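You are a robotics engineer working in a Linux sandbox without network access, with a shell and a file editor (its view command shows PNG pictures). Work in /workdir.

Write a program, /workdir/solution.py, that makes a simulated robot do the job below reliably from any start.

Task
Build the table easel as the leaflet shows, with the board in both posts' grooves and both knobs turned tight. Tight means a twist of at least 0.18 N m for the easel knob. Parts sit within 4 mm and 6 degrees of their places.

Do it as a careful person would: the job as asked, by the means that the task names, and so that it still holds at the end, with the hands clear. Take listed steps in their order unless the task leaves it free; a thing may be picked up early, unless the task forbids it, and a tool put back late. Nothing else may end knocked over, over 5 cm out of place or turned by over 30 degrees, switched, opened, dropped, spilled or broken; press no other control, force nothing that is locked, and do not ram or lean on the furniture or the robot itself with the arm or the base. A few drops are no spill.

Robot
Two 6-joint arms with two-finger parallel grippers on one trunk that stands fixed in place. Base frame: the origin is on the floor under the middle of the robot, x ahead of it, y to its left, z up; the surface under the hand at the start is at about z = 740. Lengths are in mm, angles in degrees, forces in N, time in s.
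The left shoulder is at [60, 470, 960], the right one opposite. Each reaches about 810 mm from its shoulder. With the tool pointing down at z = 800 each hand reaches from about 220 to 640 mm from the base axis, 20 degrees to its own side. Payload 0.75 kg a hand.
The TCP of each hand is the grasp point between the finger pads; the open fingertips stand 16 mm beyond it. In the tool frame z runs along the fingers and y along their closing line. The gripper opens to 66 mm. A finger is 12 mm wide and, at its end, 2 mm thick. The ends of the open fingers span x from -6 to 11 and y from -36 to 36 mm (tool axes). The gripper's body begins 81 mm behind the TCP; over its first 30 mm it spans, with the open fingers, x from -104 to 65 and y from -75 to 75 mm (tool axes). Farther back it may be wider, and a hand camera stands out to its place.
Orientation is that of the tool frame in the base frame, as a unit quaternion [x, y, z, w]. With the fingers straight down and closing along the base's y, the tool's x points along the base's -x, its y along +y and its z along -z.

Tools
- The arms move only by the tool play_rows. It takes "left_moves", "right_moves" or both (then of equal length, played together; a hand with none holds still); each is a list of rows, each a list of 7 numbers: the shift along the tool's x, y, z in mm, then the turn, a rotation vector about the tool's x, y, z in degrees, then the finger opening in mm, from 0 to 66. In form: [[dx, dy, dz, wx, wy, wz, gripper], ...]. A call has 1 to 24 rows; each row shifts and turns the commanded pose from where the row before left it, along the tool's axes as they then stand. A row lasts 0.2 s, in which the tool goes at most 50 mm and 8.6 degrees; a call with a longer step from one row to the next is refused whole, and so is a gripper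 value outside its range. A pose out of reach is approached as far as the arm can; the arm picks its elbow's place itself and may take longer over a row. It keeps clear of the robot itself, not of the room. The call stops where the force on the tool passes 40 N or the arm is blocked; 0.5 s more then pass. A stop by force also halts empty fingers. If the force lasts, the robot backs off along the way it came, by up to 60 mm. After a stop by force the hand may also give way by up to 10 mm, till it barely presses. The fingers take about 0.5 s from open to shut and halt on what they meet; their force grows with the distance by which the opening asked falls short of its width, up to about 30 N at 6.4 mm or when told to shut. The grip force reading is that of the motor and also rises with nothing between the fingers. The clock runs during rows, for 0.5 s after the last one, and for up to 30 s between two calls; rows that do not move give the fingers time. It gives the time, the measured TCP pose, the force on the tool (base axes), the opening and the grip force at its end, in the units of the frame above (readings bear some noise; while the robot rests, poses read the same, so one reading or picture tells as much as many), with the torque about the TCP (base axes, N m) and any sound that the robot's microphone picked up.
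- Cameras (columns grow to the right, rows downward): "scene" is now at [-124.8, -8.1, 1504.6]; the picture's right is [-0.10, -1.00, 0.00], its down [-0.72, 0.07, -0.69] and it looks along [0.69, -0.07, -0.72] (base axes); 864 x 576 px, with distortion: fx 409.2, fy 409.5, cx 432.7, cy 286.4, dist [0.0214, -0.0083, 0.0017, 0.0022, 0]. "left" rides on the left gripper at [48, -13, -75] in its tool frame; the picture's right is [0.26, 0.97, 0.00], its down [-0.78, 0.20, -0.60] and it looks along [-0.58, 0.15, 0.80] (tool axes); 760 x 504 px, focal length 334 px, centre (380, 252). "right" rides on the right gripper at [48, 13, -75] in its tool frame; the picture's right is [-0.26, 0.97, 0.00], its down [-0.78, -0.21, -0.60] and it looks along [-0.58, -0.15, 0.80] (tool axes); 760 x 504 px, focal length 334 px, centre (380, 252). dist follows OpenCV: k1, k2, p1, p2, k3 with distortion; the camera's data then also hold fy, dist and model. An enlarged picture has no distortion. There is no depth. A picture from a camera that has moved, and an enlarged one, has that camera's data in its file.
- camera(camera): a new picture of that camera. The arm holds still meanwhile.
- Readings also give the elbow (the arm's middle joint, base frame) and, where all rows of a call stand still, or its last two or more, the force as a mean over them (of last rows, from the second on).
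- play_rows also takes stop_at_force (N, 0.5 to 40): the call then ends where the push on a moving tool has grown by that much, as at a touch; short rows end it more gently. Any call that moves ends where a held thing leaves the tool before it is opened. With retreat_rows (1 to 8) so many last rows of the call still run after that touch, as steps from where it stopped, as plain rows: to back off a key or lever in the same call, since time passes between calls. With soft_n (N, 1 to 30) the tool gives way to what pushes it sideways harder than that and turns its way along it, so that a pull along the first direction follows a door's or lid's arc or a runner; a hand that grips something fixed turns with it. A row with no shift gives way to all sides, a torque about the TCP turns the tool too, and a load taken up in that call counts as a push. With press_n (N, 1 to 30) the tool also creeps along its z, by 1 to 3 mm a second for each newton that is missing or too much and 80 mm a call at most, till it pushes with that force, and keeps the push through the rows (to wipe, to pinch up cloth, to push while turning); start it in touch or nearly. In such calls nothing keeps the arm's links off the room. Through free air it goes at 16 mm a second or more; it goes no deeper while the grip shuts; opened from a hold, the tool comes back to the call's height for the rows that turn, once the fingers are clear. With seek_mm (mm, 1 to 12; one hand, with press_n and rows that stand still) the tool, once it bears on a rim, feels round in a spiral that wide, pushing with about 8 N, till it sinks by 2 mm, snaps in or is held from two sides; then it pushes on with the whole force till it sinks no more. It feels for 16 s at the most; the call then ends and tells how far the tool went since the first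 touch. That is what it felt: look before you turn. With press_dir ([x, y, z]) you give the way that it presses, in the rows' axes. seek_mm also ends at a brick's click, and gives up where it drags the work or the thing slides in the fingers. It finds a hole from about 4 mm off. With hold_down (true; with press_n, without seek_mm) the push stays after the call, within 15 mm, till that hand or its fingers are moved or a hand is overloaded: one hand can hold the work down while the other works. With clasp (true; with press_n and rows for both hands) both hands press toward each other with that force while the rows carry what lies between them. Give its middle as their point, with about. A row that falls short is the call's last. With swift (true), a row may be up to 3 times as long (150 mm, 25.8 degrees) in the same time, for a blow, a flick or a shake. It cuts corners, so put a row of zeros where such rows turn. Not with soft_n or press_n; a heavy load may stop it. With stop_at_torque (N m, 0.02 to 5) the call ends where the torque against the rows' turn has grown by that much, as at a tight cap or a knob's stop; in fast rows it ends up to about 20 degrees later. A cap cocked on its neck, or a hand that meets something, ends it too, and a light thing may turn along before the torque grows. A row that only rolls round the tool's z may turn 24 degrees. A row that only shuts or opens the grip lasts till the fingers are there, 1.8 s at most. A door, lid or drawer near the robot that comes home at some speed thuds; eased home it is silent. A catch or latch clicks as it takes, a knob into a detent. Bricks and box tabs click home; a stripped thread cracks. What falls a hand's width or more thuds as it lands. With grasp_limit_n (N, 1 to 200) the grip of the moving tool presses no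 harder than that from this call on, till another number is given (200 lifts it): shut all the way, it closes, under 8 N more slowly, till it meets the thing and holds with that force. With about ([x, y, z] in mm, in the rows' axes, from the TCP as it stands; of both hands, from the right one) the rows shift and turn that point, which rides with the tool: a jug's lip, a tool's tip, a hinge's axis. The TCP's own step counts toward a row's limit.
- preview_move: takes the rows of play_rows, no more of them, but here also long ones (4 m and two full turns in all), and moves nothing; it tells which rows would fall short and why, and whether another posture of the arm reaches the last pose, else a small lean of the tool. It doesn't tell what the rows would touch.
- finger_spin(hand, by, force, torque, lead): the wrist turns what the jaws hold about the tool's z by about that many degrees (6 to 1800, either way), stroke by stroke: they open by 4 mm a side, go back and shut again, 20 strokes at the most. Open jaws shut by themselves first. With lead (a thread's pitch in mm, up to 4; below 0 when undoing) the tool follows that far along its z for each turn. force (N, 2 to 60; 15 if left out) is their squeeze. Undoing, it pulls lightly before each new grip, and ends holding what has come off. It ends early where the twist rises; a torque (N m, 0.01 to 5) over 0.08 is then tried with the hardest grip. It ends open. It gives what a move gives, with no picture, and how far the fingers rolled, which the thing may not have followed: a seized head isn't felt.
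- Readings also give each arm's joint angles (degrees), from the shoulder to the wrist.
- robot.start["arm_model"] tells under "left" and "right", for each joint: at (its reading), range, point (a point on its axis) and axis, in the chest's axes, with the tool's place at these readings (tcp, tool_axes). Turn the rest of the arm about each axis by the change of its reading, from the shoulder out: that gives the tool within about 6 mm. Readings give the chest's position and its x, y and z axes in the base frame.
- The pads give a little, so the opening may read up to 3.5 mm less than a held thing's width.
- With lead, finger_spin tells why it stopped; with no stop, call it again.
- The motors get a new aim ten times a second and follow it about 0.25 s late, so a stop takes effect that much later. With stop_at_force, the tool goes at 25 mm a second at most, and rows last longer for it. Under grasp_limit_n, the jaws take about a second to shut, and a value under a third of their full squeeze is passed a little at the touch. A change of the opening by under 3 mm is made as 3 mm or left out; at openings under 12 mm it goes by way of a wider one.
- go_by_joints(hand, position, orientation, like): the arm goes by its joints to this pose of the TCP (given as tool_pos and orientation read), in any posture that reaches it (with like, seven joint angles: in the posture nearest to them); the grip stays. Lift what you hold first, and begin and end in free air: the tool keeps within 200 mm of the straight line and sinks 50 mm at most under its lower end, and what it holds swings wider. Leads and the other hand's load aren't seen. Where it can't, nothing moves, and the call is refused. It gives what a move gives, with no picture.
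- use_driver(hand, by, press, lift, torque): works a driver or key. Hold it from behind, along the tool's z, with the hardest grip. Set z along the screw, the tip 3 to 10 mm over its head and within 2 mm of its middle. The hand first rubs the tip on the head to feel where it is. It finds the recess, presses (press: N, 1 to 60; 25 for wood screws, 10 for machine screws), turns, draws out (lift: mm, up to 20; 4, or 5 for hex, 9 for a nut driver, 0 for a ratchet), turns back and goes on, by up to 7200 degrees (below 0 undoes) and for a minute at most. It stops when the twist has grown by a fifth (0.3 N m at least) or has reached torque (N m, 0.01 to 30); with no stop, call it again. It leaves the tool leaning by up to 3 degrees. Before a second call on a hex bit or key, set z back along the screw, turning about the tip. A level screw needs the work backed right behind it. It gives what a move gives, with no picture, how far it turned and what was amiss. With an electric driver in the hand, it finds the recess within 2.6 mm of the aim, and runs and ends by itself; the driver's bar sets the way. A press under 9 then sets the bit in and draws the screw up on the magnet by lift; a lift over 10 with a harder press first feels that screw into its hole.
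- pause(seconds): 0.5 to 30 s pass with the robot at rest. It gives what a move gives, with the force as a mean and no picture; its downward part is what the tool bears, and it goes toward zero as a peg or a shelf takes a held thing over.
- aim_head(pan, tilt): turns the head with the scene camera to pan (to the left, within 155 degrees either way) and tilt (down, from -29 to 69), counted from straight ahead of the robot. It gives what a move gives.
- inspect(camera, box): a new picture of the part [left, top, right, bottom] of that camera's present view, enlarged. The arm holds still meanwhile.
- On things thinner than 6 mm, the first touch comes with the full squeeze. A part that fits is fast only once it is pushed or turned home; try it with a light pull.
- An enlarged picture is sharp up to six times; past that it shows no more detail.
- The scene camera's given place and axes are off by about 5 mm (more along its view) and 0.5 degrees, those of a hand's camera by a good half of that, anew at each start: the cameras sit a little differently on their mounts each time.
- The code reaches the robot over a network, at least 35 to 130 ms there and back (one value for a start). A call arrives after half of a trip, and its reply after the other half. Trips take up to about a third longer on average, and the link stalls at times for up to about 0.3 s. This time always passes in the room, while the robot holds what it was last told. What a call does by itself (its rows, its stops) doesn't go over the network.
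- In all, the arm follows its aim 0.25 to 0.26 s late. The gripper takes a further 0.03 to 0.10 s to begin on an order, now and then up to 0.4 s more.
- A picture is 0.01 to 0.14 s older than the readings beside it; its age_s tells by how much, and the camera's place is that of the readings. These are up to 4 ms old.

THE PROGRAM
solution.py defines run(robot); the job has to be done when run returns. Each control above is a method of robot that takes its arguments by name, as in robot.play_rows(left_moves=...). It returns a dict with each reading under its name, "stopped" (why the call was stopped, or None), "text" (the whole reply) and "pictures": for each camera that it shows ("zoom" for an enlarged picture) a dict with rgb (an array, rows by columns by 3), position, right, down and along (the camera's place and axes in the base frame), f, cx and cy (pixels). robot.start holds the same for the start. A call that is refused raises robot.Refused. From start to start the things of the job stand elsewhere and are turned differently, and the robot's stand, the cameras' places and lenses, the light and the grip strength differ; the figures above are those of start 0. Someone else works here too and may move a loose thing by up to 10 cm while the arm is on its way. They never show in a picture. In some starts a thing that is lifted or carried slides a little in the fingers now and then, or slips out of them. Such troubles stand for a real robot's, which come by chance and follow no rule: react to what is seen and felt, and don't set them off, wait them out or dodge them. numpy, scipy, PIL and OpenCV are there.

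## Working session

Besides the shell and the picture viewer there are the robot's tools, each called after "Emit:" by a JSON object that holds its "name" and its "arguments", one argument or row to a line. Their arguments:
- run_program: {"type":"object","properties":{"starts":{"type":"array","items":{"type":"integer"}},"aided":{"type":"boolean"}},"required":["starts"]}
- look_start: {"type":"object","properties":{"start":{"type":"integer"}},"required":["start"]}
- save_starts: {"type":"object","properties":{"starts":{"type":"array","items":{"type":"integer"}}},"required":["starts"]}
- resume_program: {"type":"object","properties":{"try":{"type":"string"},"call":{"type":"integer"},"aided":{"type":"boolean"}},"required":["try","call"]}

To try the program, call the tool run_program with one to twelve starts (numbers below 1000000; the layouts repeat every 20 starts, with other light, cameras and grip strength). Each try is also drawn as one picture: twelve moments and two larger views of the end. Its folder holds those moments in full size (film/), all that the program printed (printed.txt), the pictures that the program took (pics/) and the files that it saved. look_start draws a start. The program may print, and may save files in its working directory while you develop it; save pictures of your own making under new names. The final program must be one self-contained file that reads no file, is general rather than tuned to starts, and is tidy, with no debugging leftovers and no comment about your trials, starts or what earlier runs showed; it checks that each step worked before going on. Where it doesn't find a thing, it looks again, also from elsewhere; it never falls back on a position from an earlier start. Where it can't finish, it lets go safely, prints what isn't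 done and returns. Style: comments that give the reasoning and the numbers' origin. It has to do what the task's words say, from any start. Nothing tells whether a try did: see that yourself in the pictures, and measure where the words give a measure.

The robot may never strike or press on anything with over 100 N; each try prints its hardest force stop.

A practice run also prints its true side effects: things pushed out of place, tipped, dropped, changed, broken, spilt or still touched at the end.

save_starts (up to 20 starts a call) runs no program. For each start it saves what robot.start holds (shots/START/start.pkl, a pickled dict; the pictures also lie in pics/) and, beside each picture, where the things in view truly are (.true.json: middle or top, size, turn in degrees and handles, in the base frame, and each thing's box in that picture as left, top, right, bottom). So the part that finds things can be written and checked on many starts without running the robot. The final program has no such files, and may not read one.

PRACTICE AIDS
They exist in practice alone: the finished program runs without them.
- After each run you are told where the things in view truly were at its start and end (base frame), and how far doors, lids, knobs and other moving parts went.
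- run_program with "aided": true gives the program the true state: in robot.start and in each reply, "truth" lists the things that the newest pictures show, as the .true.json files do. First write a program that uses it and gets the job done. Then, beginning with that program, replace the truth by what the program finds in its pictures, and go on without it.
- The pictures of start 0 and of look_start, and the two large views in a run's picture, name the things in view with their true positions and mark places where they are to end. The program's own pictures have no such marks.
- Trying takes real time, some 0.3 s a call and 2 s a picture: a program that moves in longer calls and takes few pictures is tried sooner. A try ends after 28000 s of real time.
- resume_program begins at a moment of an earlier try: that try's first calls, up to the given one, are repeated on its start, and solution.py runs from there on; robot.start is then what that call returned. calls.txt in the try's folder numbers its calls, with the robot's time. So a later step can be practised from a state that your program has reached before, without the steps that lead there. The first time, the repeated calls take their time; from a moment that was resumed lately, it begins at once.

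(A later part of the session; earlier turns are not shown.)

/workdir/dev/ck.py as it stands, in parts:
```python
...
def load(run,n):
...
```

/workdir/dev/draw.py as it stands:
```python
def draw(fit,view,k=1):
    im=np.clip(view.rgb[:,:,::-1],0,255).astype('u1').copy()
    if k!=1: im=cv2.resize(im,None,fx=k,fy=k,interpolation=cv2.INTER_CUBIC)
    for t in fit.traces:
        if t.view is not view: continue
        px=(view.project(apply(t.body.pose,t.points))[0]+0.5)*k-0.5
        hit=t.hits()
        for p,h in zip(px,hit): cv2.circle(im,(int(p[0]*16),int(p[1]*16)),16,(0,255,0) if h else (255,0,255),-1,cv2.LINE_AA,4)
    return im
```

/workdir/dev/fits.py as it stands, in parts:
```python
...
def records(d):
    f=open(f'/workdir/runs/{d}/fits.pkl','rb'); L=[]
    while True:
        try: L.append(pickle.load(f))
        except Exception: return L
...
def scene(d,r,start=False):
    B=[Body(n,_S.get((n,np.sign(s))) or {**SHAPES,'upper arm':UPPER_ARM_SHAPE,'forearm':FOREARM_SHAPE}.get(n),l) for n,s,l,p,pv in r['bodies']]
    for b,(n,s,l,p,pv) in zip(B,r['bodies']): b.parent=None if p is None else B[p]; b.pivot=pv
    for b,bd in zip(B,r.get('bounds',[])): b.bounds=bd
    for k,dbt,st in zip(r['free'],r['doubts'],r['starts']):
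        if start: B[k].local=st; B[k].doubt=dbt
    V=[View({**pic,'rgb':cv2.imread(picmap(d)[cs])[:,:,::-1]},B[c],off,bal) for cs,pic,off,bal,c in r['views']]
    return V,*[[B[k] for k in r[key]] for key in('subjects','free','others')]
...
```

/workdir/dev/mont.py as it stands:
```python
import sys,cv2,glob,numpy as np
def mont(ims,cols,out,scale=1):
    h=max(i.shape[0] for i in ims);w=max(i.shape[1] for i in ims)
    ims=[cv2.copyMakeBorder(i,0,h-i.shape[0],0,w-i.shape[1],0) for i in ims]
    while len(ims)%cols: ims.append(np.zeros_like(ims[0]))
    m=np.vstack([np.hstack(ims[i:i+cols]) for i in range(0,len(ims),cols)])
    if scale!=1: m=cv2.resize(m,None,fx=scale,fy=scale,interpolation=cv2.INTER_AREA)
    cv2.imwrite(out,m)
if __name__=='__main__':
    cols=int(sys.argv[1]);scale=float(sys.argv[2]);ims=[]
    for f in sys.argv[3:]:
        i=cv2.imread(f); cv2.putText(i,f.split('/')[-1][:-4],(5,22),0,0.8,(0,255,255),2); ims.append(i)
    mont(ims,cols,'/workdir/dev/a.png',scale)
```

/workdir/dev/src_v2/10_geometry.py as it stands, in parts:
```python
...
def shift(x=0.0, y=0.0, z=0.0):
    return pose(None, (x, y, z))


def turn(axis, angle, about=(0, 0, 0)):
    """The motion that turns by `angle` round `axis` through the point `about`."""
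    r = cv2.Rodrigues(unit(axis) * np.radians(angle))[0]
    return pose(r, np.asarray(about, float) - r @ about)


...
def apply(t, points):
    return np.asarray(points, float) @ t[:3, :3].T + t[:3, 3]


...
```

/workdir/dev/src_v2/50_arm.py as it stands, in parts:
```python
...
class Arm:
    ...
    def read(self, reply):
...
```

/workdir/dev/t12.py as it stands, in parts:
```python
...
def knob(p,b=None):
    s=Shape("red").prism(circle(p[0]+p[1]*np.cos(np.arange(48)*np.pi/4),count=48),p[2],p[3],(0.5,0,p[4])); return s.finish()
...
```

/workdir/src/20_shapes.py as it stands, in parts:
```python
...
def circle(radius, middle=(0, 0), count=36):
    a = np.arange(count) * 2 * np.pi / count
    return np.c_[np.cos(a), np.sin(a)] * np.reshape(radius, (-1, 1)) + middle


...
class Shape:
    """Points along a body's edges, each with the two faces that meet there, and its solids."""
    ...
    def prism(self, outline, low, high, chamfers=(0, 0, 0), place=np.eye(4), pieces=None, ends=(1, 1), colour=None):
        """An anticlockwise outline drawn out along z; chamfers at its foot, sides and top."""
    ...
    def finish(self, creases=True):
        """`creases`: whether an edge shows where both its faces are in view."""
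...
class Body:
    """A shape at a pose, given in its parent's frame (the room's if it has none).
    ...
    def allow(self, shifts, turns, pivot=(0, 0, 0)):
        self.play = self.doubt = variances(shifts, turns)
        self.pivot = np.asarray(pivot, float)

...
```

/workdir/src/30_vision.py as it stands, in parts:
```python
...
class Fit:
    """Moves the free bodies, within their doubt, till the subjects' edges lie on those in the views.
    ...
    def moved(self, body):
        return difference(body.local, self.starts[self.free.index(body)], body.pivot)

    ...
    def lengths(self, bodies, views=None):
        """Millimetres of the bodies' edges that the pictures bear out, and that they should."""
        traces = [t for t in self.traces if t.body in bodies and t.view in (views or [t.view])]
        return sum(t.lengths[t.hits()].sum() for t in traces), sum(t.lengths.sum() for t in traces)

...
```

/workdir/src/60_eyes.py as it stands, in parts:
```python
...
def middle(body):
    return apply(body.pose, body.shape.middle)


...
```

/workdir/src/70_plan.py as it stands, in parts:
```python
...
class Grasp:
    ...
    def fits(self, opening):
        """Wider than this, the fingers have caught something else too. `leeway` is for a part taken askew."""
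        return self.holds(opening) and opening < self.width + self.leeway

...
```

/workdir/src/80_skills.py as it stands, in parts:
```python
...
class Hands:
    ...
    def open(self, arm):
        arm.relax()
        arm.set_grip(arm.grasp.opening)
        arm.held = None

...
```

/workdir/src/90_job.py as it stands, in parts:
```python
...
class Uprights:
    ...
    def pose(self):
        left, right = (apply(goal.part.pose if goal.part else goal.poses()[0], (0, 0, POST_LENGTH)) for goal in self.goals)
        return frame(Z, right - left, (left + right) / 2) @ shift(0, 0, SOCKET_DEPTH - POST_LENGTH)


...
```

```bash
cd /workdir; cat src/90_job.py; cat src/50_arm.py
```

```text
# ---------------------------------------------------------------------------
# The job, in the leaflet's order.
# ---------------------------------------------------------------------------

class Uprights:
    """The base's frame, shifted and turned to where the two posts' tops put it. The posts have some play
    in their sockets, and board, rail and knobs have to meet them where they stand."""

    def __init__(self, goals):
        self.goals = goals

    @property
    def pose(self):
        left, right = (apply(goal.part.pose if goal.part else goal.poses()[0], (0, 0, POST_LENGTH)) for goal in self.goals)
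        return frame(Z, right - left, (left + right) / 2) @ shift(0, 0, SOCKET_DEPTH - POST_LENGTH)


class Builder:
    def __init__(self, robot):
        self.room = Room(robot)
        self.hands = Hands(self.room)
        self.planner = self.hands.planner
        self.goals, self.trouble = [], None
        self.bound_for, self.deliveries = None, 0       # of the part that was taken last

    @property
    def base(self):
        return self.room.base

    @property
    def carrier(self):
        return next((arm for arm in self.room.arms if arm.held), None)

    def prepare(self):
        room = self.room
        for arm in room.arms:
            room.fit_camera(arm)
            arm.jump(self.hands.home(arm))
        room.face_table()
        room.take_stock()
        if not room.all("base"):
            self.hands.look_around()
        if not room.all("base"):
            raise Trouble("the base isn't to be seen")
        for arm in room.arms:
            self.hands.calibrate(arm)
        if room.missing():
            self.hands.look_around()
        if len(room.all("tray")) < 2:
            raise Trouble("a tray isn't to be seen")
        self.list_goals()

    def list_goals(self):
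        """Of each pair the place that is harder to reach from the parts' tray comes first."""
        base, sides, flips = self.base, dict(left=-1, right=1), [a @ b for a in turns(Z, 2) for b in turns(X, 2)]
        forks = [Goal(f"{side} fork", "fork", base, shift(sides[side] * FORK_X, FORK_Y, -SOCKET_DEPTH) @ turn(Z, 90),
                      SOCKET_DEPTH, alike=turns(Z, 2)) for side in ("right", "left")]
        roll = Goal("paper roll", "roll", base, shift(0, FORK_Y, NOTCH_FLOOR + 5 - SOCKET_DEPTH) @ turn(Y, 90), 18,
                    [(0, 0, -FORK_X), (0, 0, FORK_X)], [a @ b for a in turns(Z, 12) for b in turns(X, 2)], forks)
        posts = [Goal(f"{side} post", "post", base, shift(s * POST_X, 0, -SOCKET_DEPTH) @ turn(Z, 90 + 90 * s),
                      SOCKET_DEPTH) for side, s in sides.items()]
        uprights, top = Uprights(posts), POST_LENGTH - SOCKET_DEPTH
        board = Goal("board", "board", uprights, shift(0, 0, BOARD_HEIGHT / 2), top,
                     [(s * BOARD_WIDTH / 2, 0, -BOARD_HEIGHT / 2) for s in (-1, 1)], flips, posts)
        rail = Goal("rail", "rail", uprights, shift(0, 0, top + RAIL_THICKNESS / 2), STUD_LENGTH,
                    [(s * POST_X, 0, -RAIL_THICKNESS / 2) for s in (-1, 1)], flips, [*posts, board])
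        knobs = [Goal(f"{side} knob", "knob", uprights, shift(s * POST_X, 0, top + RAIL_THICKNESS + THREAD_LENGTH),
                      STUD_LENGTH - RAIL_THICKNESS - THREAD_LENGTH, alike=turns(Z, 12), under=[*posts, rail])
                 for side, s in sides.items()]
        cups = [Goal(f"{side} cup", "cup", base, shift(sides[side] * CUP_X, CUP_Y, -SOCKET_DEPTH), SOCKET_DEPTH,
                     alike=turns(Z, 16)) for side in ("right", "left")]
        self.goals, self.rail = [*forks, roll, *posts, board, rail, *knobs, *cups], rail

    # -- the base

    def base_path(self):
        """Both studs are in reach of a hand from above only if the base lies across, near the table's edge.
        It is turned midway between the trays, by a quarter turn or so at a time, with its corners on the table."""
        right, left = sorted((corners(tray)[:, 1] for tray in self.room.all("tray")), key=np.mean)
        between, spare = (right.max() + left.min()) / 2, max(0, (left.min() - right.max()) / 2 - 138)
        place = shift(self.room.area()[0][0] + 92, np.clip(0, between - spare, between + spare), BASE_TOP) @ turn(Z, -90)
        distance, angle = gap(place, self.base.pose)
        if distance < 22 and angle < 8:
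            return None
        marks = [self.base.pose]
        if angle > 25:
            now = heading(self.base.pose[:3, 0])
            rest = wrap(-90 - now)
            pivot = shift(max(self.room.area()[0][0] + 140, 375), between, BASE_TOP)
            marks += [pivot @ turn(Z, now), pivot @ turn(Z, now + (rest if angle < 110 else rest / 2))]
        if angle < 110:
            marks.append(place)
        path = marks[:1]
        for a, b in zip(marks, marks[1:]):
            count = int(np.dot(gap(a, b), (1, 1.7)) / 16) + 1      # a recess goes 1.7 mm for each degree
            path += [blend(a, b, k / count) for k in range(1, count + 1)]
        return path

    # -- the parts

    def survey(self):
        """Clears the view, finds what has moved, and notes what has dropped into a place of its own accord."""
        for arm in self.room.arms:
            self.hands.park(arm)
        self.room.review()
        if self.room.missing():
            self.hands.look_around()
        for part in self.room.parts():
            if not part.seat and not self.room.holder(part):
                goal = next((goal for goal in self.goals
                             if goal.kind == part.name and not goal.part and goal.met_by(part, self.base)), None)
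                if goal:
                    goal.seat(part, self.base)
                elif not part.bounds:
                    part.lay()
        checkpoint(self)

    def sunk(self, part):
        """How deep a part is in one of the places for its kind, whichever way it is turned there."""
        misses = [(goal, goal.miss(part.pose)) for goal in self.goals if goal.kind == part.name]
        return max([0] + [goal.depth - miss[:, 2].min() for goal, miss in misses if np.abs(miss[:, :2]).max() < 6])

    def rise(self, part):
        """How far a part has to be lifted to be free."""
        return max(30, self.sunk(part) + HOVER)

    def stations(self, goal):
        """Places on the easel where a part can be put to be taken anew, by the other hand or from another side."""
        if goal.kind == "post":
            return [Goal("socket", "post", self.base, goal.local @ spin, goal.depth) for spin in turns(Z, 4)[1:]]
        if goal.kind == "fork":
            return [other for other in self.goals if other.kind == "fork" and other is not goal and not other.part]
        if goal.kind == "knob":
            top = goal.local[2, 3] - THREAD_LENGTH
            return [Goal("rail's top", "knob", goal.parent, shift(x, 0, top), 0, alike=turns(Z, 12), under=goal.under)
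                    for x in (-70, -45, -20)]
        return []

    def plan(self, goal):
        """The best plan that brings a part to the goal, else to a station or a berth from where it can get there."""
        earlier = [other.part for other in self.goals[:self.goals.index(goal)]]
        parts = [part for part in self.room.all(goal.kind) if part not in earlier]

        def two_legs(part, stops):
            for stop in stops:
                first = self.planner.transfer(part, part.pose, self.rise(part), stop)
                second = first and self.planner.transfer(part, first.end, max(30, stop.depth + HOVER), goal)
                if second:
                    yield first._replace(cost=first.cost + second.cost)

        plans = [plan for part in parts if (plan := self.planner.transfer(part, part.pose, self.rise(part), goal))]
        plans = plans or [plan for part in parts for plan in two_legs(part, self.stations(goal))]
        plans = plans or [plan for part in parts for plan in two_legs(part, itertools.islice(self.planner.berths(part), 0, 40, 4))]
        if not plans:
            raise Trouble(f"no hand can bring a {goal.kind} to its place")
        plan = min(plans, key=lambda plan: plan.cost)
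        note("PLAN", goal.title, "->", plan.goal.title, round(plan.cost, 1), plan.arm.hand, plan.grasp.point, plan.start.round(), plan.arrival.round())
        return plan

    def berth(self, arm):
        """Where a held part can be put down: where it came from if that is still free, else on a tray."""
        part, origin = arm.held, arm.origin
        others = placed(thing for thing in self.room.parts() if thing is not part)
        free = origin.parent is not FURNITURE or clearance([(part.shape, shift(0, 0, 4) @ origin.local)], others) > 0
        places = itertools.chain([origin] * bool(free), self.planner.berths(part))
        return next((place for place in places if self.planner.delivery(arm, place)), None)

    def advance(self, goal, failures):
        """One step toward filling a place. After a failure, a part that is still in a hand is taken on to where
        it was bound. If it can't get there, or has failed to three times, it is put down to be taken anew."""
        if not self.carrier:
            if any(goal in other.under and other.part for other in self.goals) and not goal.part:
                raise Trouble("other parts are in its way")
            if goal.kind != "cup" and failures < 6 and (path := self.base_path()):
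                return self.hands.drag(self.base, path)
            if goal.part:
                return self.hands.tighten(goal)
            plan = self.plan(goal)
            self.bound_for, self.deliveries = plan.goal, 0
            self.hands.pick(plan, self.rise(plan.part))
        arm = self.carrier
        self.deliveries += 1
        if self.deliveries > 3 or not self.planner.delivery(arm, self.bound_for):
            self.bound_for = self.berth(arm) or self.bound_for
            note("PLAN put down ->", self.bound_for.title, "[]")
        self.hands.place(arm, self.bound_for)

    def lean(self):
        """The level shift that would bring the rail over the sockets, seen in one picture with the base."""
        rail = self.rail.part
        self.base.loosen((1, 1, 0), (0, 0, 0.5))
        for part in self.room.parts():
            if part.name in ("post", "board", "rail", "knob"):
                on_top = part.name in ("rail", "knob")
                part.loosen(on_top * np.array([0.5, 2.5, 0]), (1, 0, 0.3))
        self.room.look([], [np.r_[corners(self.base), corners(rail)]], [self.base, rail])
        note("LEAN", rail.local[:3, 3], *[knob.local[:3, 3] for knob in self.room.all("knob")])
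        return -rail.local[1, 3] * self.base.pose[:3, 1]

    def set_upright(self):
        """Tightening can leave the frame leaning in its sockets by as much as the task's 4 mm allow. From half of
        that on it is set upright, held by the rail so that the knobs aren't disturbed."""
        for _ in range(3):
            way, rail = self.lean(), self.rail.part
            across = [grasp for grasp in grasps("rail", rail.pose) if grasp.axis[1]]
            plan = np.linalg.norm(way) > 2 and self.planner.transfer(rail, rail.pose, 0, Berth("rail", rail.pose), across)
            if not plan:
                break
            self.hands.shove(plan, way)
            self.hands.park(plan.arm)

    def recover(self):
        """Frees the hands after a step went wrong. A part that is still held is lifted clear.
        One that is gone may have dropped back to where it came from, or into its place."""
        for arm in self.room.arms:
            part = arm.held
            arm.jump(arm.q)
            if part:
                arm.set_grip(0, GRIP_FORCE.get(part.name, 200))
            if part and arm.grasp.holds(arm.opening):
                arm.move(shift(0, 0, self.rise(part)) @ arm.tool.pose, free=False)
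            elif part or arm.grip == 0:
                if part:
                    guesses = [part.pose, self.bound_for.resting(part.pose)]
                    part.pose = arm.origin.resting(part.pose)
                    arm.origin.seat(part, self.base)
                    part.guesses = [part.local @ inverse(part.pose) @ guess for guess in guesses]
                self.hands.open(arm)
                self.hands.back_off(arm)

    def attempt(self, step, *arguments):
        """Whatever goes wrong in a step, the hands still have to be freed and the outcome told."""
        try:
            step(*arguments)
            return True
        except Exception as trouble:
            note("TROUBLE", step.__name__, trouble, "" if isinstance(trouble, Trouble) else _tb.format_exc())
            self.trouble = trouble
            return False

    def work(self, step, *arguments):
        worked = self.attempt(step, *arguments)
        if not worked:
            self.attempt(self.recover)
        self.attempt(self.survey)
        return worked

    def put_away(self):
        if berth := self.berth(self.carrier):
            self.bound_for = berth
            self.hands.place(self.carrier, berth)

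    def build(self):
        """Each place gets 14 steps, 8 of which may fail. The leaflet's order is binding,
        so the work ends at a place that stays empty."""
        if not self.goals and not any(self.attempt(self.prepare) for _ in range(3)):
            return print(f"Nothing is built: {self.trouble}.")
        steps, failures = Counter(), Counter()
        while (goal := next((goal for goal in self.goals if not goal.done), None)) and steps[goal] < 14 and failures[goal] < 8:
            steps[goal] += 1
            self.planner.whim = 2.0 * failures[goal]
            failures[goal] += not self.work(self.advance, goal, failures[goal])
        cause = self.trouble
        if self.carrier:
            self.work(self.put_away)
        if self.carrier:
            self.work(self.hands.set_down, self.carrier)
        upright = not goal and any(self.work(self.set_upright) for _ in range(2))
        undone = [goal.title + " (in place, not tight)" * bool(goal.part) for goal in self.goals if not goal.done]
        unseen = [goal.title for goal in self.goals if goal.part in self.room.unseen]
        print(f"Not done: {', '.join(undone)}. Last trouble: {cause}." if undone else "The easel is built.")
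        if unseen:
            print(f"Put in place, but not made out at the last look: {', '.join(unseen)}.")
        if not undone and not upright:
            print("It isn't checked that the frame stands upright.")


def run(robot):
    Builder(robot).build()

# ---------------------------------------------------------------------------
# An arm: where it truly is, and how to bring it somewhere in spite of sag and friction.
# ---------------------------------------------------------------------------

class Trouble(Exception):
    """A step went wrong; the hands can be freed and the step tried anew."""


class Arm:
    """`q` holds the joint readings, `tool` is the body at the tool's true pose.

    The two differ by `errors`: six joint offsets, the shift and turn of the shoulder, a shift of the TCP,
    and a leftover that holds only near the present posture. Each look improves them (a Kalman filter)."""
    # The readings are said to be some mm and 2 to 6 degrees off; nearly all of that sits in the wrist.
    SPREAD = np.r_[0.8, 0.8, 0.8, 3, 3, 3, 6, 6, 4, 0.4, 0.4, 0.5, 1, 1, 1, 0.7, 0.7, 0.7, 0.18, 0.18, 0.18]
    # Link masses (kg) at their centres, for arms of this build: (joint before the link, mass, centre).
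    MASSES = ((1, 0.8, (30, 0, 200)), (2, 0.32, (110, 0, 0)), (3, 0.4, (270, 0, 0)), (4, 0.12, (30, 0, 0)),
              (5, 0.65, (110, 0, 15)))
    SOFTNESS = np.array([0.7, 0.14, 0.15, 0.7, 0.45, 0])     # degrees that a joint gives for each N m
    FRICTION = np.array([0.26, 0.72, 0.48, 0.16, 0.1, 0.3])  # degrees by which a moving joint trails its aim
    SCATTER = np.array([0.04, 0.05, 0.05, 0.2, 0.15, 0.25])  # degrees by which it misses even so
    LEARNING = np.array([0.4, 0.4, 0.35, 0.12, 0.12, 0.12])  # the wrist's misses are mostly chance

    def __init__(self, robot, hand):
        self.robot, self.hand, self.side = robot, hand, SIDE[hand]
        self.mirror = np.array([-self.side, 1, 1, -self.side, 1, -self.side])
        self.errors, self.covariance = np.zeros(len(self.SPREAD)), np.diag(self.SPREAD ** 2)
        self.trails = np.array([-self.FRICTION, self.FRICTION])      # going down and going up
        self.tool = Body("tool", palm_shape(self.side))
        self.camera = Body("camera", parent=self.tool)
        self.fingers = [Body("finger", finger_shape(s), parent=self.tool) for s in (-1, 1)]
        self.limbs = [Body("upper arm", UPPER_ARM_SHAPE), Body("forearm", FOREARM_SHAPE)]
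        self.bodies = [self.tool, *self.fingers, *self.limbs]
        self.q = self.aim = self.held = self.grasp = self.origin = None
        self.read(robot.start)
        self.grip = self.opening

    # -- where it is

    def read(self, reply):
        self.opening = reply[self.hand + "_grip_width"]
        for finger, s in zip(self.fingers, (-1, 1)):
            finger.local = shift(0, s * self.opening / 2, 0)
        # Joints and pose are both rounded; together they give the joints more finely.
        joints = np.array(reply[self.hand + "_joint angles"])[[0, 1, 3, 4, 5, 6]] * self.mirror
        reading = pose(Rotation.from_quat(reply[self.hand + "_orientation"]).as_matrix(), reply[self.hand + "_tool_pos"])
        system = np.r_[jacobian(self.side, joints), 0.7 * np.eye(6)]
        miss = np.r_[difference(reading, forward(self.side, joints)), np.zeros(6)]
        q = joints + np.linalg.lstsq(system, miss, rcond=None)[0]
        if self.q is not None:
            kept = np.ones(len(self.SPREAD))
            kept[-6:] = np.exp(-np.abs(q - self.q).max() / 40)       # the leftover fades over some 40 degrees
            self.errors = self.errors * kept
            self.covariance = self.covariance * np.outer(kept, kept) + np.diag((1 - kept ** 2) * self.SPREAD ** 2)
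        self.q = q
        self.update_bodies()

    def update_bodies(self):
        self.tool.local = self.model(self.q)
        for limb, where in zip(self.limbs, self.limb_poses(self.q)):
            limb.local = where

    def model(self, q, errors=None):
        e = self.errors if errors is None else errors
        tool = twist(e[6:12], shoulder(self.side)) @ forward(self.side, q + e[:6]) @ shift(*e[12:15])
        return twist(e[15:], tool[:3, 3]) @ tool

    def limb_poses(self, q):
        frames = links(self.side, q + self.errors[:6])
        return frames[1], frames[3]

    def postures(self, tool, margin=0.0):
        """The joint readings at which the tool truly has this pose."""
        e = self.errors
        plain = inverse(twist(e[6:12], shoulder(self.side))) @ twist(-e[15:], tool[:3, 3]) @ tool @ shift(*-e[12:15])
        found = [q - e[:6] for q in postures(self.side, plain)]
        return [q for q in found if np.all((q > JOINT_LOW + margin) & (q < JOINT_HIGH - margin))]

    def posture(self, tool, near, margin=0.0):
        """The same, in the posture that `near` has, or None."""
        q = min(self.postures(tool, margin), key=lambda q: np.abs(q - near).sum(), default=None)
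        return q if q is not None and np.abs(q - near).max() < 70 else None

    def before_look(self):
        self.covariance[-6:, -6:] += 0.06 * np.diag(self.SPREAD[-6:] ** 2)
        self.gradient = np.array([difference(self.model(self.q, self.errors + step), self.tool.local) / 0.01
                                  for step in 0.01 * np.eye(len(self.errors))]).T
        self.tool.doubt = self.gradient @ self.covariance @ self.gradient.T

    def learn(self, fit):
        gain = self.covariance @ self.gradient.T @ np.linalg.inv(self.tool.doubt)
        self.errors = self.errors + gain @ fit.moved(self.tool)
        self.covariance = self.covariance - gain @ (self.tool.doubt - fit.doubt(self.tool)) @ gain.T
        self.errors[15:] += difference(self.tool.local, self.model(self.q))      # what the linear step missed
        self.update_bodies()

    # -- how it moves

    def sag(self, q):
        frames = links(self.side, q)
        torque = np.zeros(6)
        for j, (f, axis) in enumerate(zip(frames, JOINT_AXES)):
            for k, mass, centre in self.MASSES:
                if k >= j:
                    torque[j] += np.cross(apply(frames[k], centre) - f[:3, 3], -9.81e-3 * mass * Z) @ f[:3, :3] @ axis
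        return self.SOFTNESS * torque

    def aim_for(self, q, going=0.0):
        """The aim that brings the joints to q as they go this way, or that keeps them there."""
        share = np.clip(going / 0.06, -0.5, 0.5) + 0.5
        return q - self.sag(q) + share * self.trails[1] + (1 - share) * self.trails[0]

    def speeds(self, q, point):
        """The shift of a point of the tool for a degree of each joint."""
        speeds = jacobian(self.side, q + self.errors[:6])
        return speeds[:3] + np.cross(np.radians(speeds[3:].T), self.model(q)[:3, :3] @ point).T

    def lead(self, q, force, point=PINCH):
        """How far the aims must lie beyond q for a point of the tool to push with this force."""
        return self.SOFTNESS * np.degrees(force @ self.speeds(q, point)) / 1000

    def aims_along(self, path):
        """Each joint's aim leads it by its friction."""
        going = np.diff(path, axis=0)
        return [self.aim_for(q, way) for q, way in zip(path, [going[0], *going])]

    def jump(self, q, halvings=3):
        """Goes by the joints. The robot refuses wide swings, so those are made in halves."""
        aim = self.aim_for(q, q - self.q)
        tool = forward(self.side, aim)
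        try:
            reply = self.robot.go_by_joints(hand=self.hand, position=tool[:3, 3].tolist(),
                                            orientation=Rotation.from_matrix(tool[:3, :3]).as_quat().tolist(),
                                            like=np.insert(q * self.mirror, 2, 0).tolist())
        except self.robot.Refused as refusal:
            if not halvings:
                raise Trouble(f"the {self.hand} arm can't go there: {refusal}")
            self.jump((self.q + q) / 2, halvings - 1)
            return self.jump(q, halvings - 1)
        self.aim = aim
        self.take(reply)

    def take(self, reply):
        self.read(reply)
        if reply["stopped"]:
            self.aim = None
            raise Trouble(f"the {self.hand} arm was stopped: {reply['stopped']}")

    def rows(self, aims):
        """Rows are steps from the commanded pose, which is unknown after a stop till a jump sets it anew."""
        if self.aim is None:
            self.jump(self.q)
        tools = [forward(self.side, aim) for aim in (self.aim, *aims)]
        self.aim = aims[-1]
        steps = [inverse(a) @ b for a, b in zip(tools, tools[1:])]
        return [[*step[:3, 3].tolist(), *rotvec(step).tolist(), float(self.grip)] for step in steps]

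    def play(self, aims):
        rows = self.rows(aims)
        for start in range(0, len(rows), 24):
            try:
                self.take(self.robot.play_rows(**{self.hand + "_moves": rows[start:start + 24]}))
            except self.robot.Refused as refusal:
                self.aim = None
                raise Trouble(f"the {self.hand} arm can't move so: {refusal}")

    def trace(self, tools, near, margin=1.0):
        """The postures, one following from the other, for a run of poses; None if one is out of reach."""
        path = [near]
        for tool in tools:
            path.append(self.posture(tool, path[-1], margin))
            if path[-1] is None:
                return None
        return path[1:]

    def move(self, *tools, point=(0, 0, 0), pace=6.0, free=True):
        """Takes the tool's `point` in straight lines through its places in `tools`, by `pace` mm a row.
        At the end the aims fall back, so that the joints rest unstrained and don't creep."""
        steps = [self.tool.pose]
        for tool in tools:
            distance, angle = gap(tool, steps[-1], point)
            count = int(max(distance / pace, 3 * angle / pace)) + 1
            steps += [blend(steps[-1], tool, k / count, point) for k in range(1, count + 1)]
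        path = self.trace(steps, self.q)
        if path is None:
            raise Trouble(f"the {self.hand} arm doesn't reach along its way")
        aims = self.aims_along(path)
        self.play(aims[len(path) == 2:] + [aims[-1]] * 2 + [self.aim_for(path[-1])] * 2)
        if free:
            self.learn_friction(path[-1], path[-1] - path[-2])

    def learn_friction(self, wanted, going):
        """Only a move in free air tells how large the friction is."""
        miss = np.clip(wanted - self.q, -0.5, 0.5) * self.LEARNING * (np.abs(going) > 0.03)
        self.trails += miss * np.where([going < 0, going > 0], 1.0, 0.3)
        half = np.clip((self.trails[1] - self.trails[0]) / 2, 0.5 * self.FRICTION, 1.8 * self.FRICTION)
        self.trails = self.trails.mean(0) + np.array([-half, half])

    def nudge(self, tool, points, free=True):
        """A move of a few mm that brings the tool's `points` to their places in `tool`. Each joint that moves
        adds its own scatter, so only those are used that do more good than harm; the others keep their aims."""
        here, speeds = self.tool.pose, jacobian(self.side, self.q + self.errors[:6])
        weights = np.array([1, 1, 0.5]) / np.sqrt(len(points))      # height matters less; a degree counts as 0.7 mm
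        system = np.vstack([(speeds[:3].T + np.cross(np.radians(speeds[3:].T), here[:3, :3] @ p)).T * weights[:, None]
                            for p in points] + [0.7 * speeds[3:]])
        miss = np.r_[((apply(tool, points) - apply(here, points)) * weights).ravel(), 0.7 * difference(tool, here)[3:]]
        choices = []
        for used in np.array(list(itertools.product((0, 1), repeat=6)))[1:]:
            step = np.linalg.lstsq(system * used, miss, rcond=None)[0] * used
            choices.append((np.sum((system @ step - miss) ** 2) + np.sum((system * used * self.SCATTER) ** 2), step))
        step = min(choices, key=lambda choice: choice[0])[1]
        path = np.linspace(self.q, self.q + step, int(np.linalg.norm(miss) / 1.5) + 2)
        aims = self.aims_along(path)[len(path) == 2:]
        aims += [aims[-1]] * 2 + [self.aim_for(path[-1])] * 2
        self.play([aim if self.aim is None else np.where(step == 0, self.aim, aim) for aim in aims])
        note("      nudge", step, "miss", self.q - path[-1])
        if free:
            self.learn_friction(path[-1], step)

    def settle(self, tool, points, tolerance, tries):
        for _ in range(tries):
            miss = (apply(tool, points) - apply(self.tool.pose, points)) * (1, 1, 0.5)
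            if np.linalg.norm(miss, axis=1).max() < tolerance and gap(tool, self.tool.pose)[1] < 1.2:
                return
            self.nudge(tool, points)

    def press(self, point, forces, shake):
        """Pushes straight down at a point of the tool, row by row with these forces. Aiming lower instead would
        push sideways too, as the joints differ in softness. Waist and wrist shake the point by `shake` mm."""
        speeds = self.speeds(self.q, point)
        going = np.zeros(6)
        going[1:3] = np.linalg.lstsq(speeds[:, 1:3], -Z, rcond=None)[0]
        swing = (self.FRICTION + np.minimum(shake / np.linalg.norm(speeds, axis=0), shake)) * (1, 0, 0, 1, 1, 1) * (shake > 0)
        periods = np.array([7, 1, 1, 9, 11, 5])
        aims = [self.aim_for(self.q, going) + self.lead(self.q, -force * Z, point) + swing * np.sin(2 * np.pi * k / periods)
                for k, force in enumerate(forces)]
        self.play(aims + [self.aim_for(self.q, going) + self.lead(self.q, -forces[-1] * Z, point)] * 2)

    def roll(self, angle, push=0.0):
        """Turns the last joint alone while the hand pushes down with `push` N. Gives the twist in N m that
        the joint's motor then holds, its own friction included."""
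        if self.aim is None:
            self.jump(self.q)
        start = self.aim_for(self.q) + self.lead(self.q, -push * Z)
        start[5] = self.aim[5]
        count = int(abs(angle) / 18) + 1
        rows = self.rows([start]) + [[0, 0, 0, 0, 0, angle / count, float(self.grip)]] * count
        self.aim = start + (0, 0, 0, 0, 0, angle)
        reply = self.robot.play_rows(**{self.hand + "_moves": rows})
        self.take(reply)
        return -np.dot(reply[self.hand + "_moment"], forward(self.side, self.q)[:3, 2])

    def relax(self):
        """Takes the strain out of the joints where they stand."""
        rest = self.aim_for(self.q)
        self.play(np.linspace(rest if self.aim is None else self.aim, rest, 5)[1:])

    def set_grip(self, opening, force=200):
        self.grip = opening
        still = [0, 0, 0, 0, 0, 0, float(opening)]
        self.take(self.robot.play_rows(**{self.hand + "_moves": [still] * 3}, grasp_limit_n=force))
```

```bash
cd /workdir; cat dev/t31.py; cat dev/fits.py; cat dev/logger.py; cat dev/brief.py
```

```text
"""t31.py RUN n ... : zoom on the stud in recorded fits"""
exec(open('/workdir/dev/fits.py').read().split("if __name__")[0])
ims=[]
for arg in sys.argv[1:]:
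    d,n=arg.split(':'); d='022_start'+d if '_' not in d else d
    r=[r for r in records(d) if r['n']<=int(n) and r['tag']==''][-1]; V,subj,free,oth=scene(d,r); v=V[-1]
    knob=[b for b in subj if b.name=='knob' and b.parent and b.parent.name=='tool'][0]
    post=min((b for b in subj if b.name=='post'),key=lambda b:np.linalg.norm(middle(b)-middle(knob))); rail=[b for b in subj if b.name=='rail'][0]
    top=apply(post.pose,(0,0,POST_LENGTH+17)); c=v.project(top)[0]; k=6; x0,y0=(c-(45,55)).astype(int)
    im=cv2.resize(np.clip(v.rgb[y0:y0+90,x0:x0+90,::-1],0,255).astype('u1'),None,fx=k,fy=k,interpolation=cv2.INTER_CUBIC)
    for b,col in ((post,(255,0,255)),(rail,(0,255,0)),(knob,(255,255,0))):
        for p in Trace(v,b,oth).pixels: cv2.circle(im,tuple(((p-(x0,y0)+0.5)*k).astype(int)),2,col,-1)
    hole=min((apply(rail.pose,(s*100,0,0)) for s in(-1,1)),key=lambda h:np.linalg.norm(h-top))
    cv2.putText(im,arg,(5,22),0,0.8,(0,255,255),2); ims.append(im)
    print(arg,'post top - hole',apply(post.pose,(0,0,POST_LENGTH+6))-hole,'post local',post.local[:3,3],rotvec(post.local@inverse(post.bounds[0])),'rail',rail.local[:3,3])
mont(ims,3,'/workdir/dev/a.png',1)
"""fits.py RUN_DIR n [n ...] : redraws recorded fits into dev/a.png"""
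exec(open('/workdir/dev/lib.py').read())
note=lambda *a:None
def records(d):
    f=open(f'/workdir/runs/{d}/fits.pkl','rb'); L=[]
    while True:
        try: L.append(pickle.load(f))
        except Exception: return L
_maps={}
def picmap(d):
    if d not in _maps:
        c=f'/workdir/runs/{d}/map.pkl'
        if not os.path.exists(c): pickle.dump({int(cv2.imread(p)[::8,::8].sum()):p for p in glob.glob(f'/workdir/runs/{d}/pics/*.png')},open(c,'wb'))
        _maps[d]=pickle.load(open(c,'rb'))
    return _maps[d]
_S={('finger',s):finger_shape(s) for s in(-1,1)}|{('tool',s):palm_shape(s) for s in(-1,1)}
def scene(d,r,start=False):
    B=[Body(n,_S.get((n,np.sign(s))) or {**SHAPES,'upper arm':UPPER_ARM_SHAPE,'forearm':FOREARM_SHAPE}.get(n),l) for n,s,l,p,pv in r['bodies']]
    for b,(n,s,l,p,pv) in zip(B,r['bodies']): b.parent=None if p is None else B[p]; b.pivot=pv
    for b,bd in zip(B,r.get('bounds',[])): b.bounds=bd
    for k,dbt,st in zip(r['free'],r['doubts'],r['starts']):
        if start: B[k].local=st; B[k].doubt=dbt
    V=[View({**pic,'rgb':cv2.imread(picmap(d)[cs])[:,:,::-1]},B[c],off,bal) for cs,pic,off,bal,c in r['views']]
    return V,*[[B[k] for k in r[key]] for key in('subjects','free','others')]
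def paint(fit,views,label=''):
    ims=[]
    for v in views:
        im=np.clip(v.rgb[:,:,::-1],0,255).astype('u1').copy()
        for t in fit.traces:
            if t.view is v:
                for p,h in zip(v.project(apply(t.body.pose,t.points))[0],t.hits()): cv2.circle(im,(int(p[0]*16),int(p[1]*16)),16,(0,255,0) if h else (255,0,255),-1,cv2.LINE_AA,4)
        cv2.putText(im,label,(5,22),0,0.8,(0,255,255),2); ims.append(im)
    return ims
if __name__=='__main__':
    d=sys.argv[1]; R=records(d); ims=[]
    for n in sys.argv[2:]:
        r=[r for r in R if r['n']<=int(n.rstrip('as')) and (r['tag']!='')==('a' in n)][-1]; V,*rest=scene(d,r,'s' in n); fit=Fit(V,*rest); ims+=paint(fit,V,str(r['n']))
        print(r['n'],' '.join('%s %.2f'%(b.name,fit.firmness(b)) for b in dict.fromkeys(t.body for t in fit.traces)))
    mont(ims,2,'/workdir/dev/a.png',1 if len(ims)<5 else 0.8)

# ---- development only: record every call ----
import pickle as _pk, sys as _sys, time as _tm, base64 as _b64, traceback as _tb
np.set_printoptions(precision=2,suppress=True,linewidth=220,legacy='1.25')
class _Rec:
    def __init__(s,robot):
        s._r=robot; s.Refused=robot.Refused; s.start=robot.start; s._f=open('log.pkl','wb'); s.n=_N0; s._put('start',{},robot.start)
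    def _put(s,n,k,r):
        if isinstance(r,dict): r={**r,'pictures':{c:{a:b for a,b in p.items() if a!='rgb'} for c,p in r.get('pictures',{}).items()}}
        _pk.dump((n,k,r),s._f); s._f.flush()
    def __getattr__(s,n):
        def call(**k):
            s.n+=1
            try: r=getattr(s._r,n)(**k)
            except s.Refused as e:
                s.n-=1; note('REFUSED',n,str(e)[:200]); raise
            s._put(n,k,r)
            if r.get('stopped'): note('STOPPED',n,r['stopped'])
            if 'sound' in r and r['sound']: note('SOUND',r['sound'])
            return r
        return call
_vi=View.__init__; _fi=Fit.__init__
def _v(s,picture,carrier,offset=np.eye(4),balance=(1,1,1)):
    _vi(s,picture,carrier,offset,balance); s._d=(int(np.asarray(picture['rgb'])[::8,::8].sum()),{a:b for a,b in picture.items() if a!='rgb'},offset,balance)
def _f(s,views,subjects,free,others=()):
    s._d=(list(views),list(subjects),list(others),[b.doubt for b in free]); _fi(s,views,subjects,free,others)
View.__init__=_v; Fit.__init__=_f; _ff=None
def trace_fit(fit,tag=''):
    global _ff
    _ff=_ff or open('fits.pkl','wb'); views,subjects,others,doubts=fit._d
    B=list(dict.fromkeys(x for b in subjects+others+fit.free+[v.carrier for v in views] for x in b.lineage())); ix=lambda l:[B.index(b) for b in l]
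    _pk.dump(dict(n=_rec.n,tag=tag,views=[(*v._d,B.index(v.carrier)) for v in views],subjects=ix(subjects),others=ix(others),free=ix(fit.free),doubts=doubts,starts=fit.starts,
        bodies=[(b.name,float(b.shape.middle[1] if b.name=='finger' else -b.shape.solids[3].middle[1]) if b.name in('finger','tool') else 0,b.local,B.index(b.parent) if b.parent else None,b.pivot) for b in B],bounds=[b.bounds for b in B]),_ff); _ff.flush()
    note('      fit',tag,' '.join('%s %.2f'%(b.name,fit.firmness(b)) for b in dict.fromkeys(t.body for t in fit.traces) if fit.lengths([b])[1]>20 and fit.firmness(b)<0.65),'|',*[fit.moved(b) for b in fit.free if b.name in('tool','head')],'|',*['%.2f'%fit.support([b for b in subjects if b.name!='finger' and not(b.parent and b.parent.name=='tool')],[v]) for v in views[:3]])
def checkpoint(B):
    R=B.room; T=R.things; ix=lambda t:T.index(t) if t in T else None
    d=dict(n=_rec.n,things=[(t.name,t.local if t.parent in T else t.pose,ix(t.parent),t.play,t.pivot) for t in T],bounds=[t.bounds for t in T],tight=[g.tight for g in B.goals],head=R.head.local,goals=[ix(g.part) for g in B.goals],
           arms=[{k:getattr(a,k) for k in('errors','covariance','trails','balance','grip','aim','q')}|dict(cam=a.camera.local) for a in R.arms])
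    _pk.dump(d,open('ck%03d.pkl'%_rec.n,'wb')); note('CHECKPOINT')
def restore(robot):
    B=Builder(robot); R=B.room; d=_pk.loads(_b64.b64decode(_CK)); R.head.local=d['head']
    for a,s in zip(R.arms,d['arms']):
        a.camera.local=s.pop('cam'); a.__dict__.update(s); a.update_bodies()
    R.things=[Body(n,SHAPES[n],l) for n,l,*_ in d['things']]
    for t,(n,l,p,play,pivot) in zip(R.things,d['things']): t.parent=None if p is None else R.things[p]; t.play=t.doubt=play; t.pivot=pivot
    R.face_table(); B.list_goals()
    for t in R.things:
        if not t.parent: t.lay()
    for g,k,tight in zip(B.goals,d['goals'],d['tight']):
        if k is not None: g.seat(R.things[k],B.base); g.tight=tight
    return B
_run=run
def run(robot):
    global _out,_rec,note
    _rec=_Rec(robot); _out=open('notes.txt','w'); t0=_tm.time()
    def note(*a): print('[%d]'%_rec.n,*a,file=_out,flush=True)
    try:
        if 'experiment' in globals(): experiment(restore(_rec) if _CK else Builder(_rec))
        elif _CK: restore(_rec).build()
        else: _run(_rec)
    except Exception as e:
        note(_tb.format_exc()); print('CRASH',repr(e)[:200])
    finally: print('calls %d wall %.0f s'%(_rec.n,_tm.time()-t0))
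"""brief.py RUNDIR... : one line per transfer"""
import sys,re
for d in sys.argv[1:]:
    print('==',d); out=''
    for l in open(f'/workdir/runs/{d}/notes.txt'):
        m=re.match(r'\[(\d+)\]\s+(\S+)\s*(.*)',l)
        if not m: out+='\n'+l.rstrip()[:150] if ('Error' in l or 'Trouble' in l or ', in ' in l) else ''; continue
        n,k,rest=m.groups(); V=[[float(x) for x in g.split()] for g in re.findall(r'\[([-\d.\se+]+)\]',rest)]
        if k=='PLAN': out+='\n[%s] %s:'%(n,rest.split('[')[0].strip())
        elif k=='leaning': out+=' L'
        elif k=='settled': out+=' S'
        elif k in('pushed',): out+='%.0f'%max(V[0][2::3])
        elif k=='pressed': out+=' p%.0f'%max(V[0][2::3])
        elif k=='urged': out+=' u%.0f'%max(V[0][2::3])
        elif k=='relocate': out+=' {RELOC %s}'%rest[:60]
        elif k in('LEAN','shoved'): out+='\n  %s %s'%(k,rest)
        elif k=='slid': out+=' s%.0f'%max(V[0][2::3])
        elif k=='END': out+=' END %s %.0f°'%(np.round(V[0],1).tolist() if 0 else '%.1f/%.1f'%(max(abs(x) for i,x in enumerate(V[0]) if i%3!=2),max(V[0][2::3])),max(map(abs,V[1])))
        elif k=='refind': out+=' {%s %s%s}'%(rest.split()[0],rest.split()[1][0],' free'*('free' in rest))
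        elif k in('TROUBLE','STOPPED','SOUND','lost','found','TIGHT','spun'): out+=' <%s %s %s>'%(n,k,rest[:130])
        elif k=='base': out+='\n[%s] base %s'%(n,re.sub(r'(\.\d)\d+',r'\1',rest))
    print(out.strip())
```

View /workdir/dev/a.png

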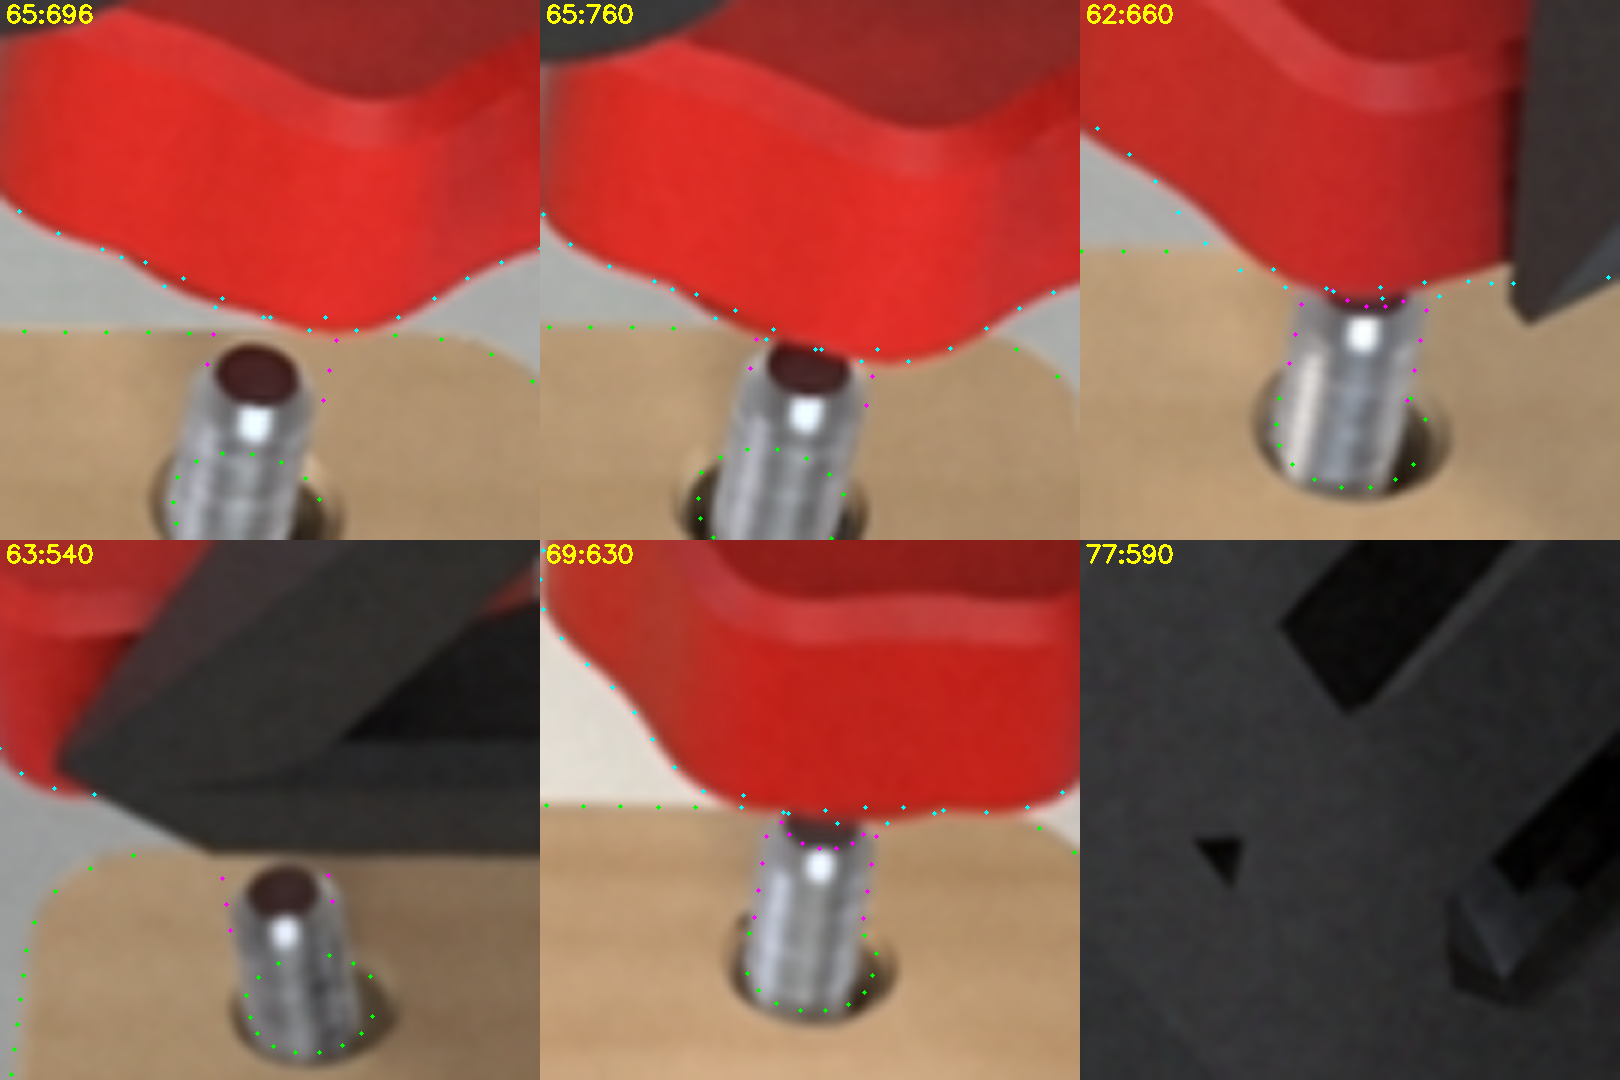

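```bash
cd /workdir; cat dev/lib.py; cat > dev/t32.py <<'E'
"""stud height over the rail, measured with the stud pinned to the hole"""
exec(open('/workdir/dev/fits.py').read().split("if __name__")[0])
stud=Shape("any").prism(circle(2.9,count=16),0,21.9,(0,0,1.0),ends=(0,1),colour="any").finish()
for d in sys.argv[1:]:
    d='022_start'+d; out=[]
    for r in records(d):
        names=[(b[0],r['bodies'][b[3]][0] if b[3] is not None else None) for b in r['bodies']]
        if r['tag'] or ('rail','base') not in names or ('knob','tool') not in names: continue
        V,subj,free,oth=scene(d,r)
        rail=[b for b in subj if b.name=='rail'][0]; knob=[b for b in subj if b.name=='knob' and b.parent and b.parent.name=='tool'][0]
        s=min((-1,1),key=lambda s:np.linalg.norm(apply(rail.pose,(s*100,0,0))-middle(knob)))
        if np.linalg.norm(apply(rail.pose,(s*100,0,0))-middle(knob))>60: continue
        up=np.sign(rail.pose[2,2])
        b=Body('stud',stud,shift(s*100,0,0)@turn(X,0 if up>0 else 180)@shift(0,0,-6),rail); b.allow((0.3,0.3,1.5),0.01)
        oth=[o for o in oth if o.name!='post']; rail.allow(0.01,0.01)
        tool=knob.parent; tool.allow(0.3,0.1)
        f=Fit(V[:1],[b,rail],[b,tool],oth)
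        if f.lengths([b])[0]>12: out.append(np.r_[r['n'],f.moved(b)[:2],f.moved(b)[2]*up,f.lengths([b]),rail.local[2,3]])
    print(d); print(np.round(out[::max(1,len(out)//6)],1)); print('median',np.median(out,0)[1:4])
E
python3 dev/t32.py 62 65 69 77 64 70; python3 - <<'E'
import pickle
f=open('/workdir/runs/022_start64/log.pkl','rb');L=[]
while True:
    try:L.append(pickle.load(f))
    except Exception:break
t=[r['truth'] for n,k,r in L if isinstance(r,dict) and r.get('truth')]
big=max(t[-12:],key=len)
for x in big: print(x)
E
```

```text
import glob, json, pickle, sys, os
import numpy as np, cv2
np.set_printoptions(precision=2,suppress=True,linewidth=200)
for _f in sorted(glob.glob('/workdir/src/[0-9]*.py')): exec(compile(open(_f).read(),_f,'exec'))
sys.path.insert(0,'/workdir/dev')
from mont import mont
def loadpic(p):
    c=json.load(open(p+'.json')); c['rgb']=cv2.imread(p+'.png')[:,:,::-1]; return c
exec(open('/workdir/dev/draw.py').read())
def truth_bodies(i,things=None):
    T=things or json.load(open(f'/workdir/shots/{i}/pics/000_scene.true.json'))['things']; out=[]
    ry=[t['yaw'] for t in T if t['name']=='paper roll'][0]
    for t in T:
        n=t['name'].split()[-1]
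        if n not in SHAPES: continue
        sh=SHAPES[n]; mid=(sh.corners.min(0)+sh.corners.max(0))/2
        if n=='tray': t={**t,'yaw':t['yaw']+90,'centre':[*t['centre'][:2],748]}
        yaw=t['yaw']; R={'fork':turn(X,-90),'board':turn(X,-90),'roll':turn(Y,90),'post':turn(Y,90)@turn(Z,180)}.get(n,np.eye(4))
        if n=='post': yaw=ry
        out.append(Body(n,SHAPES[n],shift(*t['centre'])@turn(Z,yaw)@R@shift(*-mid)))
    return out
def rundir(n=None):
    return sorted(glob.glob('/workdir/runs/*'))[-1] if n is None else glob.glob('/workdir/runs/%03d_*'%int(n))[0]
def readlog(d):
    f=open(glob.glob(d+'/**/log.pkl',recursive=True)[0],'rb'); L=[]
    while True:
        try: L.append(pickle.load(f))
        except EOFError: return L
def callpic(d,k): return loadpic(glob.glob(d+'/pics/%03d_*.png'%k)[0][:-4])
022_start62
[]
{'name': 'easel base', 'centre': [348.0, -4.0, 755.0], 'size': [250.0, 172.0, 30.0], 'yaw': -90.0, 'tilt': 0, 'foot_top_z': [740.0, 770.0]}
{'name': 'roll fork', 'centre': [403.0, -96.0, 782.0], 'size': [34.0, 68.0, 12.0], 'yaw': -180.0, 'tilt': 90, 'foot_top_z': [748.0, 816.0]}
{'name': 'grooved post', 'centre': [347.0, 96.0, 849.0], 'size': [22.0, 22.0, 202.0], 'yaw': -90.0, 'tilt': 0, 'foot_top_z': [748.0, 950.0]}
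{'name': 'water cup', 'centre': [294.0, 77.0, 793.0], 'size': [44.0, 44.0, 54.0], 'yaw': 115.0, 'tilt': 1, 'foot_top_z': [766.0, 820.0]}
{'name': 'roll fork', 'centre': [401.0, 88.0, 782.0], 'size': [34.0, 68.0, 12.0], 'yaw': -180.0, 'tilt': 90, 'foot_top_z': [748.0, 816.0]}
{'name': 'grooved post', 'centre': [349.0, -104.0, 849.0], 'size': [22.0, 22.0, 202.0], 'yaw': 90.0, 'tilt': 0, 'foot_top_z': [748.0, 950.0]}
{'name': 'water cup', 'centre': [296.0, -87.0, 775.0], 'size': [44.0, 44.0, 54.0], 'yaw': 121.0, 'tilt': 0, 'foot_top_z': [748.0, 802.0]}
{'name': 'easel board', 'centre': [348.0, -3.0, 848.0], 'size': [189.0, 156.0, 4.0], 'yaw': 90.0, 'tilt': 90, 'foot_top_z': [770.0, 926.0]}
{'name': 'easel rail', 'centre': [348.0, -5.0, 934.0], 'size': [232.0, 24.0, 12.0], 'yaw': 90.0, 'tilt': 0, 'foot_top_z': [928.0, 940.0]}
{'name': 'paper roll', 'centre': [402.0, -3.0, 803.0], 'size': [212.0, 42.0, 42.0], 'yaw': 91.0, 'tilt': 0, 'foot_top_z': [782.0, 824.0]}
{'name': 'easel knob', 'centre': [347.0, 96.0, 950.0], 'size': [33.0, 33.0, 21.0], 'yaw': 78.0, 'tilt': 0, 'foot_top_z': [940.0, 961.0]}
{'name': 'easel knob', 'centre': [349.0, -104.0, 950.0], 'size': [33.0, 33.0, 21.0], 'yaw': 171.0, 'tilt': 0, 'foot_top_z': [940.0, 961.0]}
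{'name': 'easel tray', 'centre': [426.0, 277.0, 748.0], 'size': [280.0, 330.0, 16.0], 'yaw': -89.0, 'tilt': 0, 'foot_top_z': [740.0, 756.0]}
{'name': 'easel tray', 'centre': [446.0, -361.0, 752.0], 'size': [280.0, 330.0, 25.0], 'yaw': -91.0, 'tilt': 0, 'foot_top_z': [740.0, 765.0]}
numpy/_core/fromnumeric.py:3860: RuntimeWarning: Mean of empty slice.
  return _methods._mean(a, axis=axis, dtype=dtype,
numpy/_core/_methods.py:144: RuntimeWarning: invalid value encountered in scalar divide
  ret = ret.dtype.type(ret / rcount)
Traceback (most recent call last):
  File "/workdir/dev/t32.py", line 19, in <module>
    print(d); print(np.round(out[::max(1,len(out)//6)],1)); print('median',np.median(out,0)[1:4])
                                                                           ~~~~~~~~~~~~~~~~^^^^^
IndexError: invalid index to scalar variable.
```

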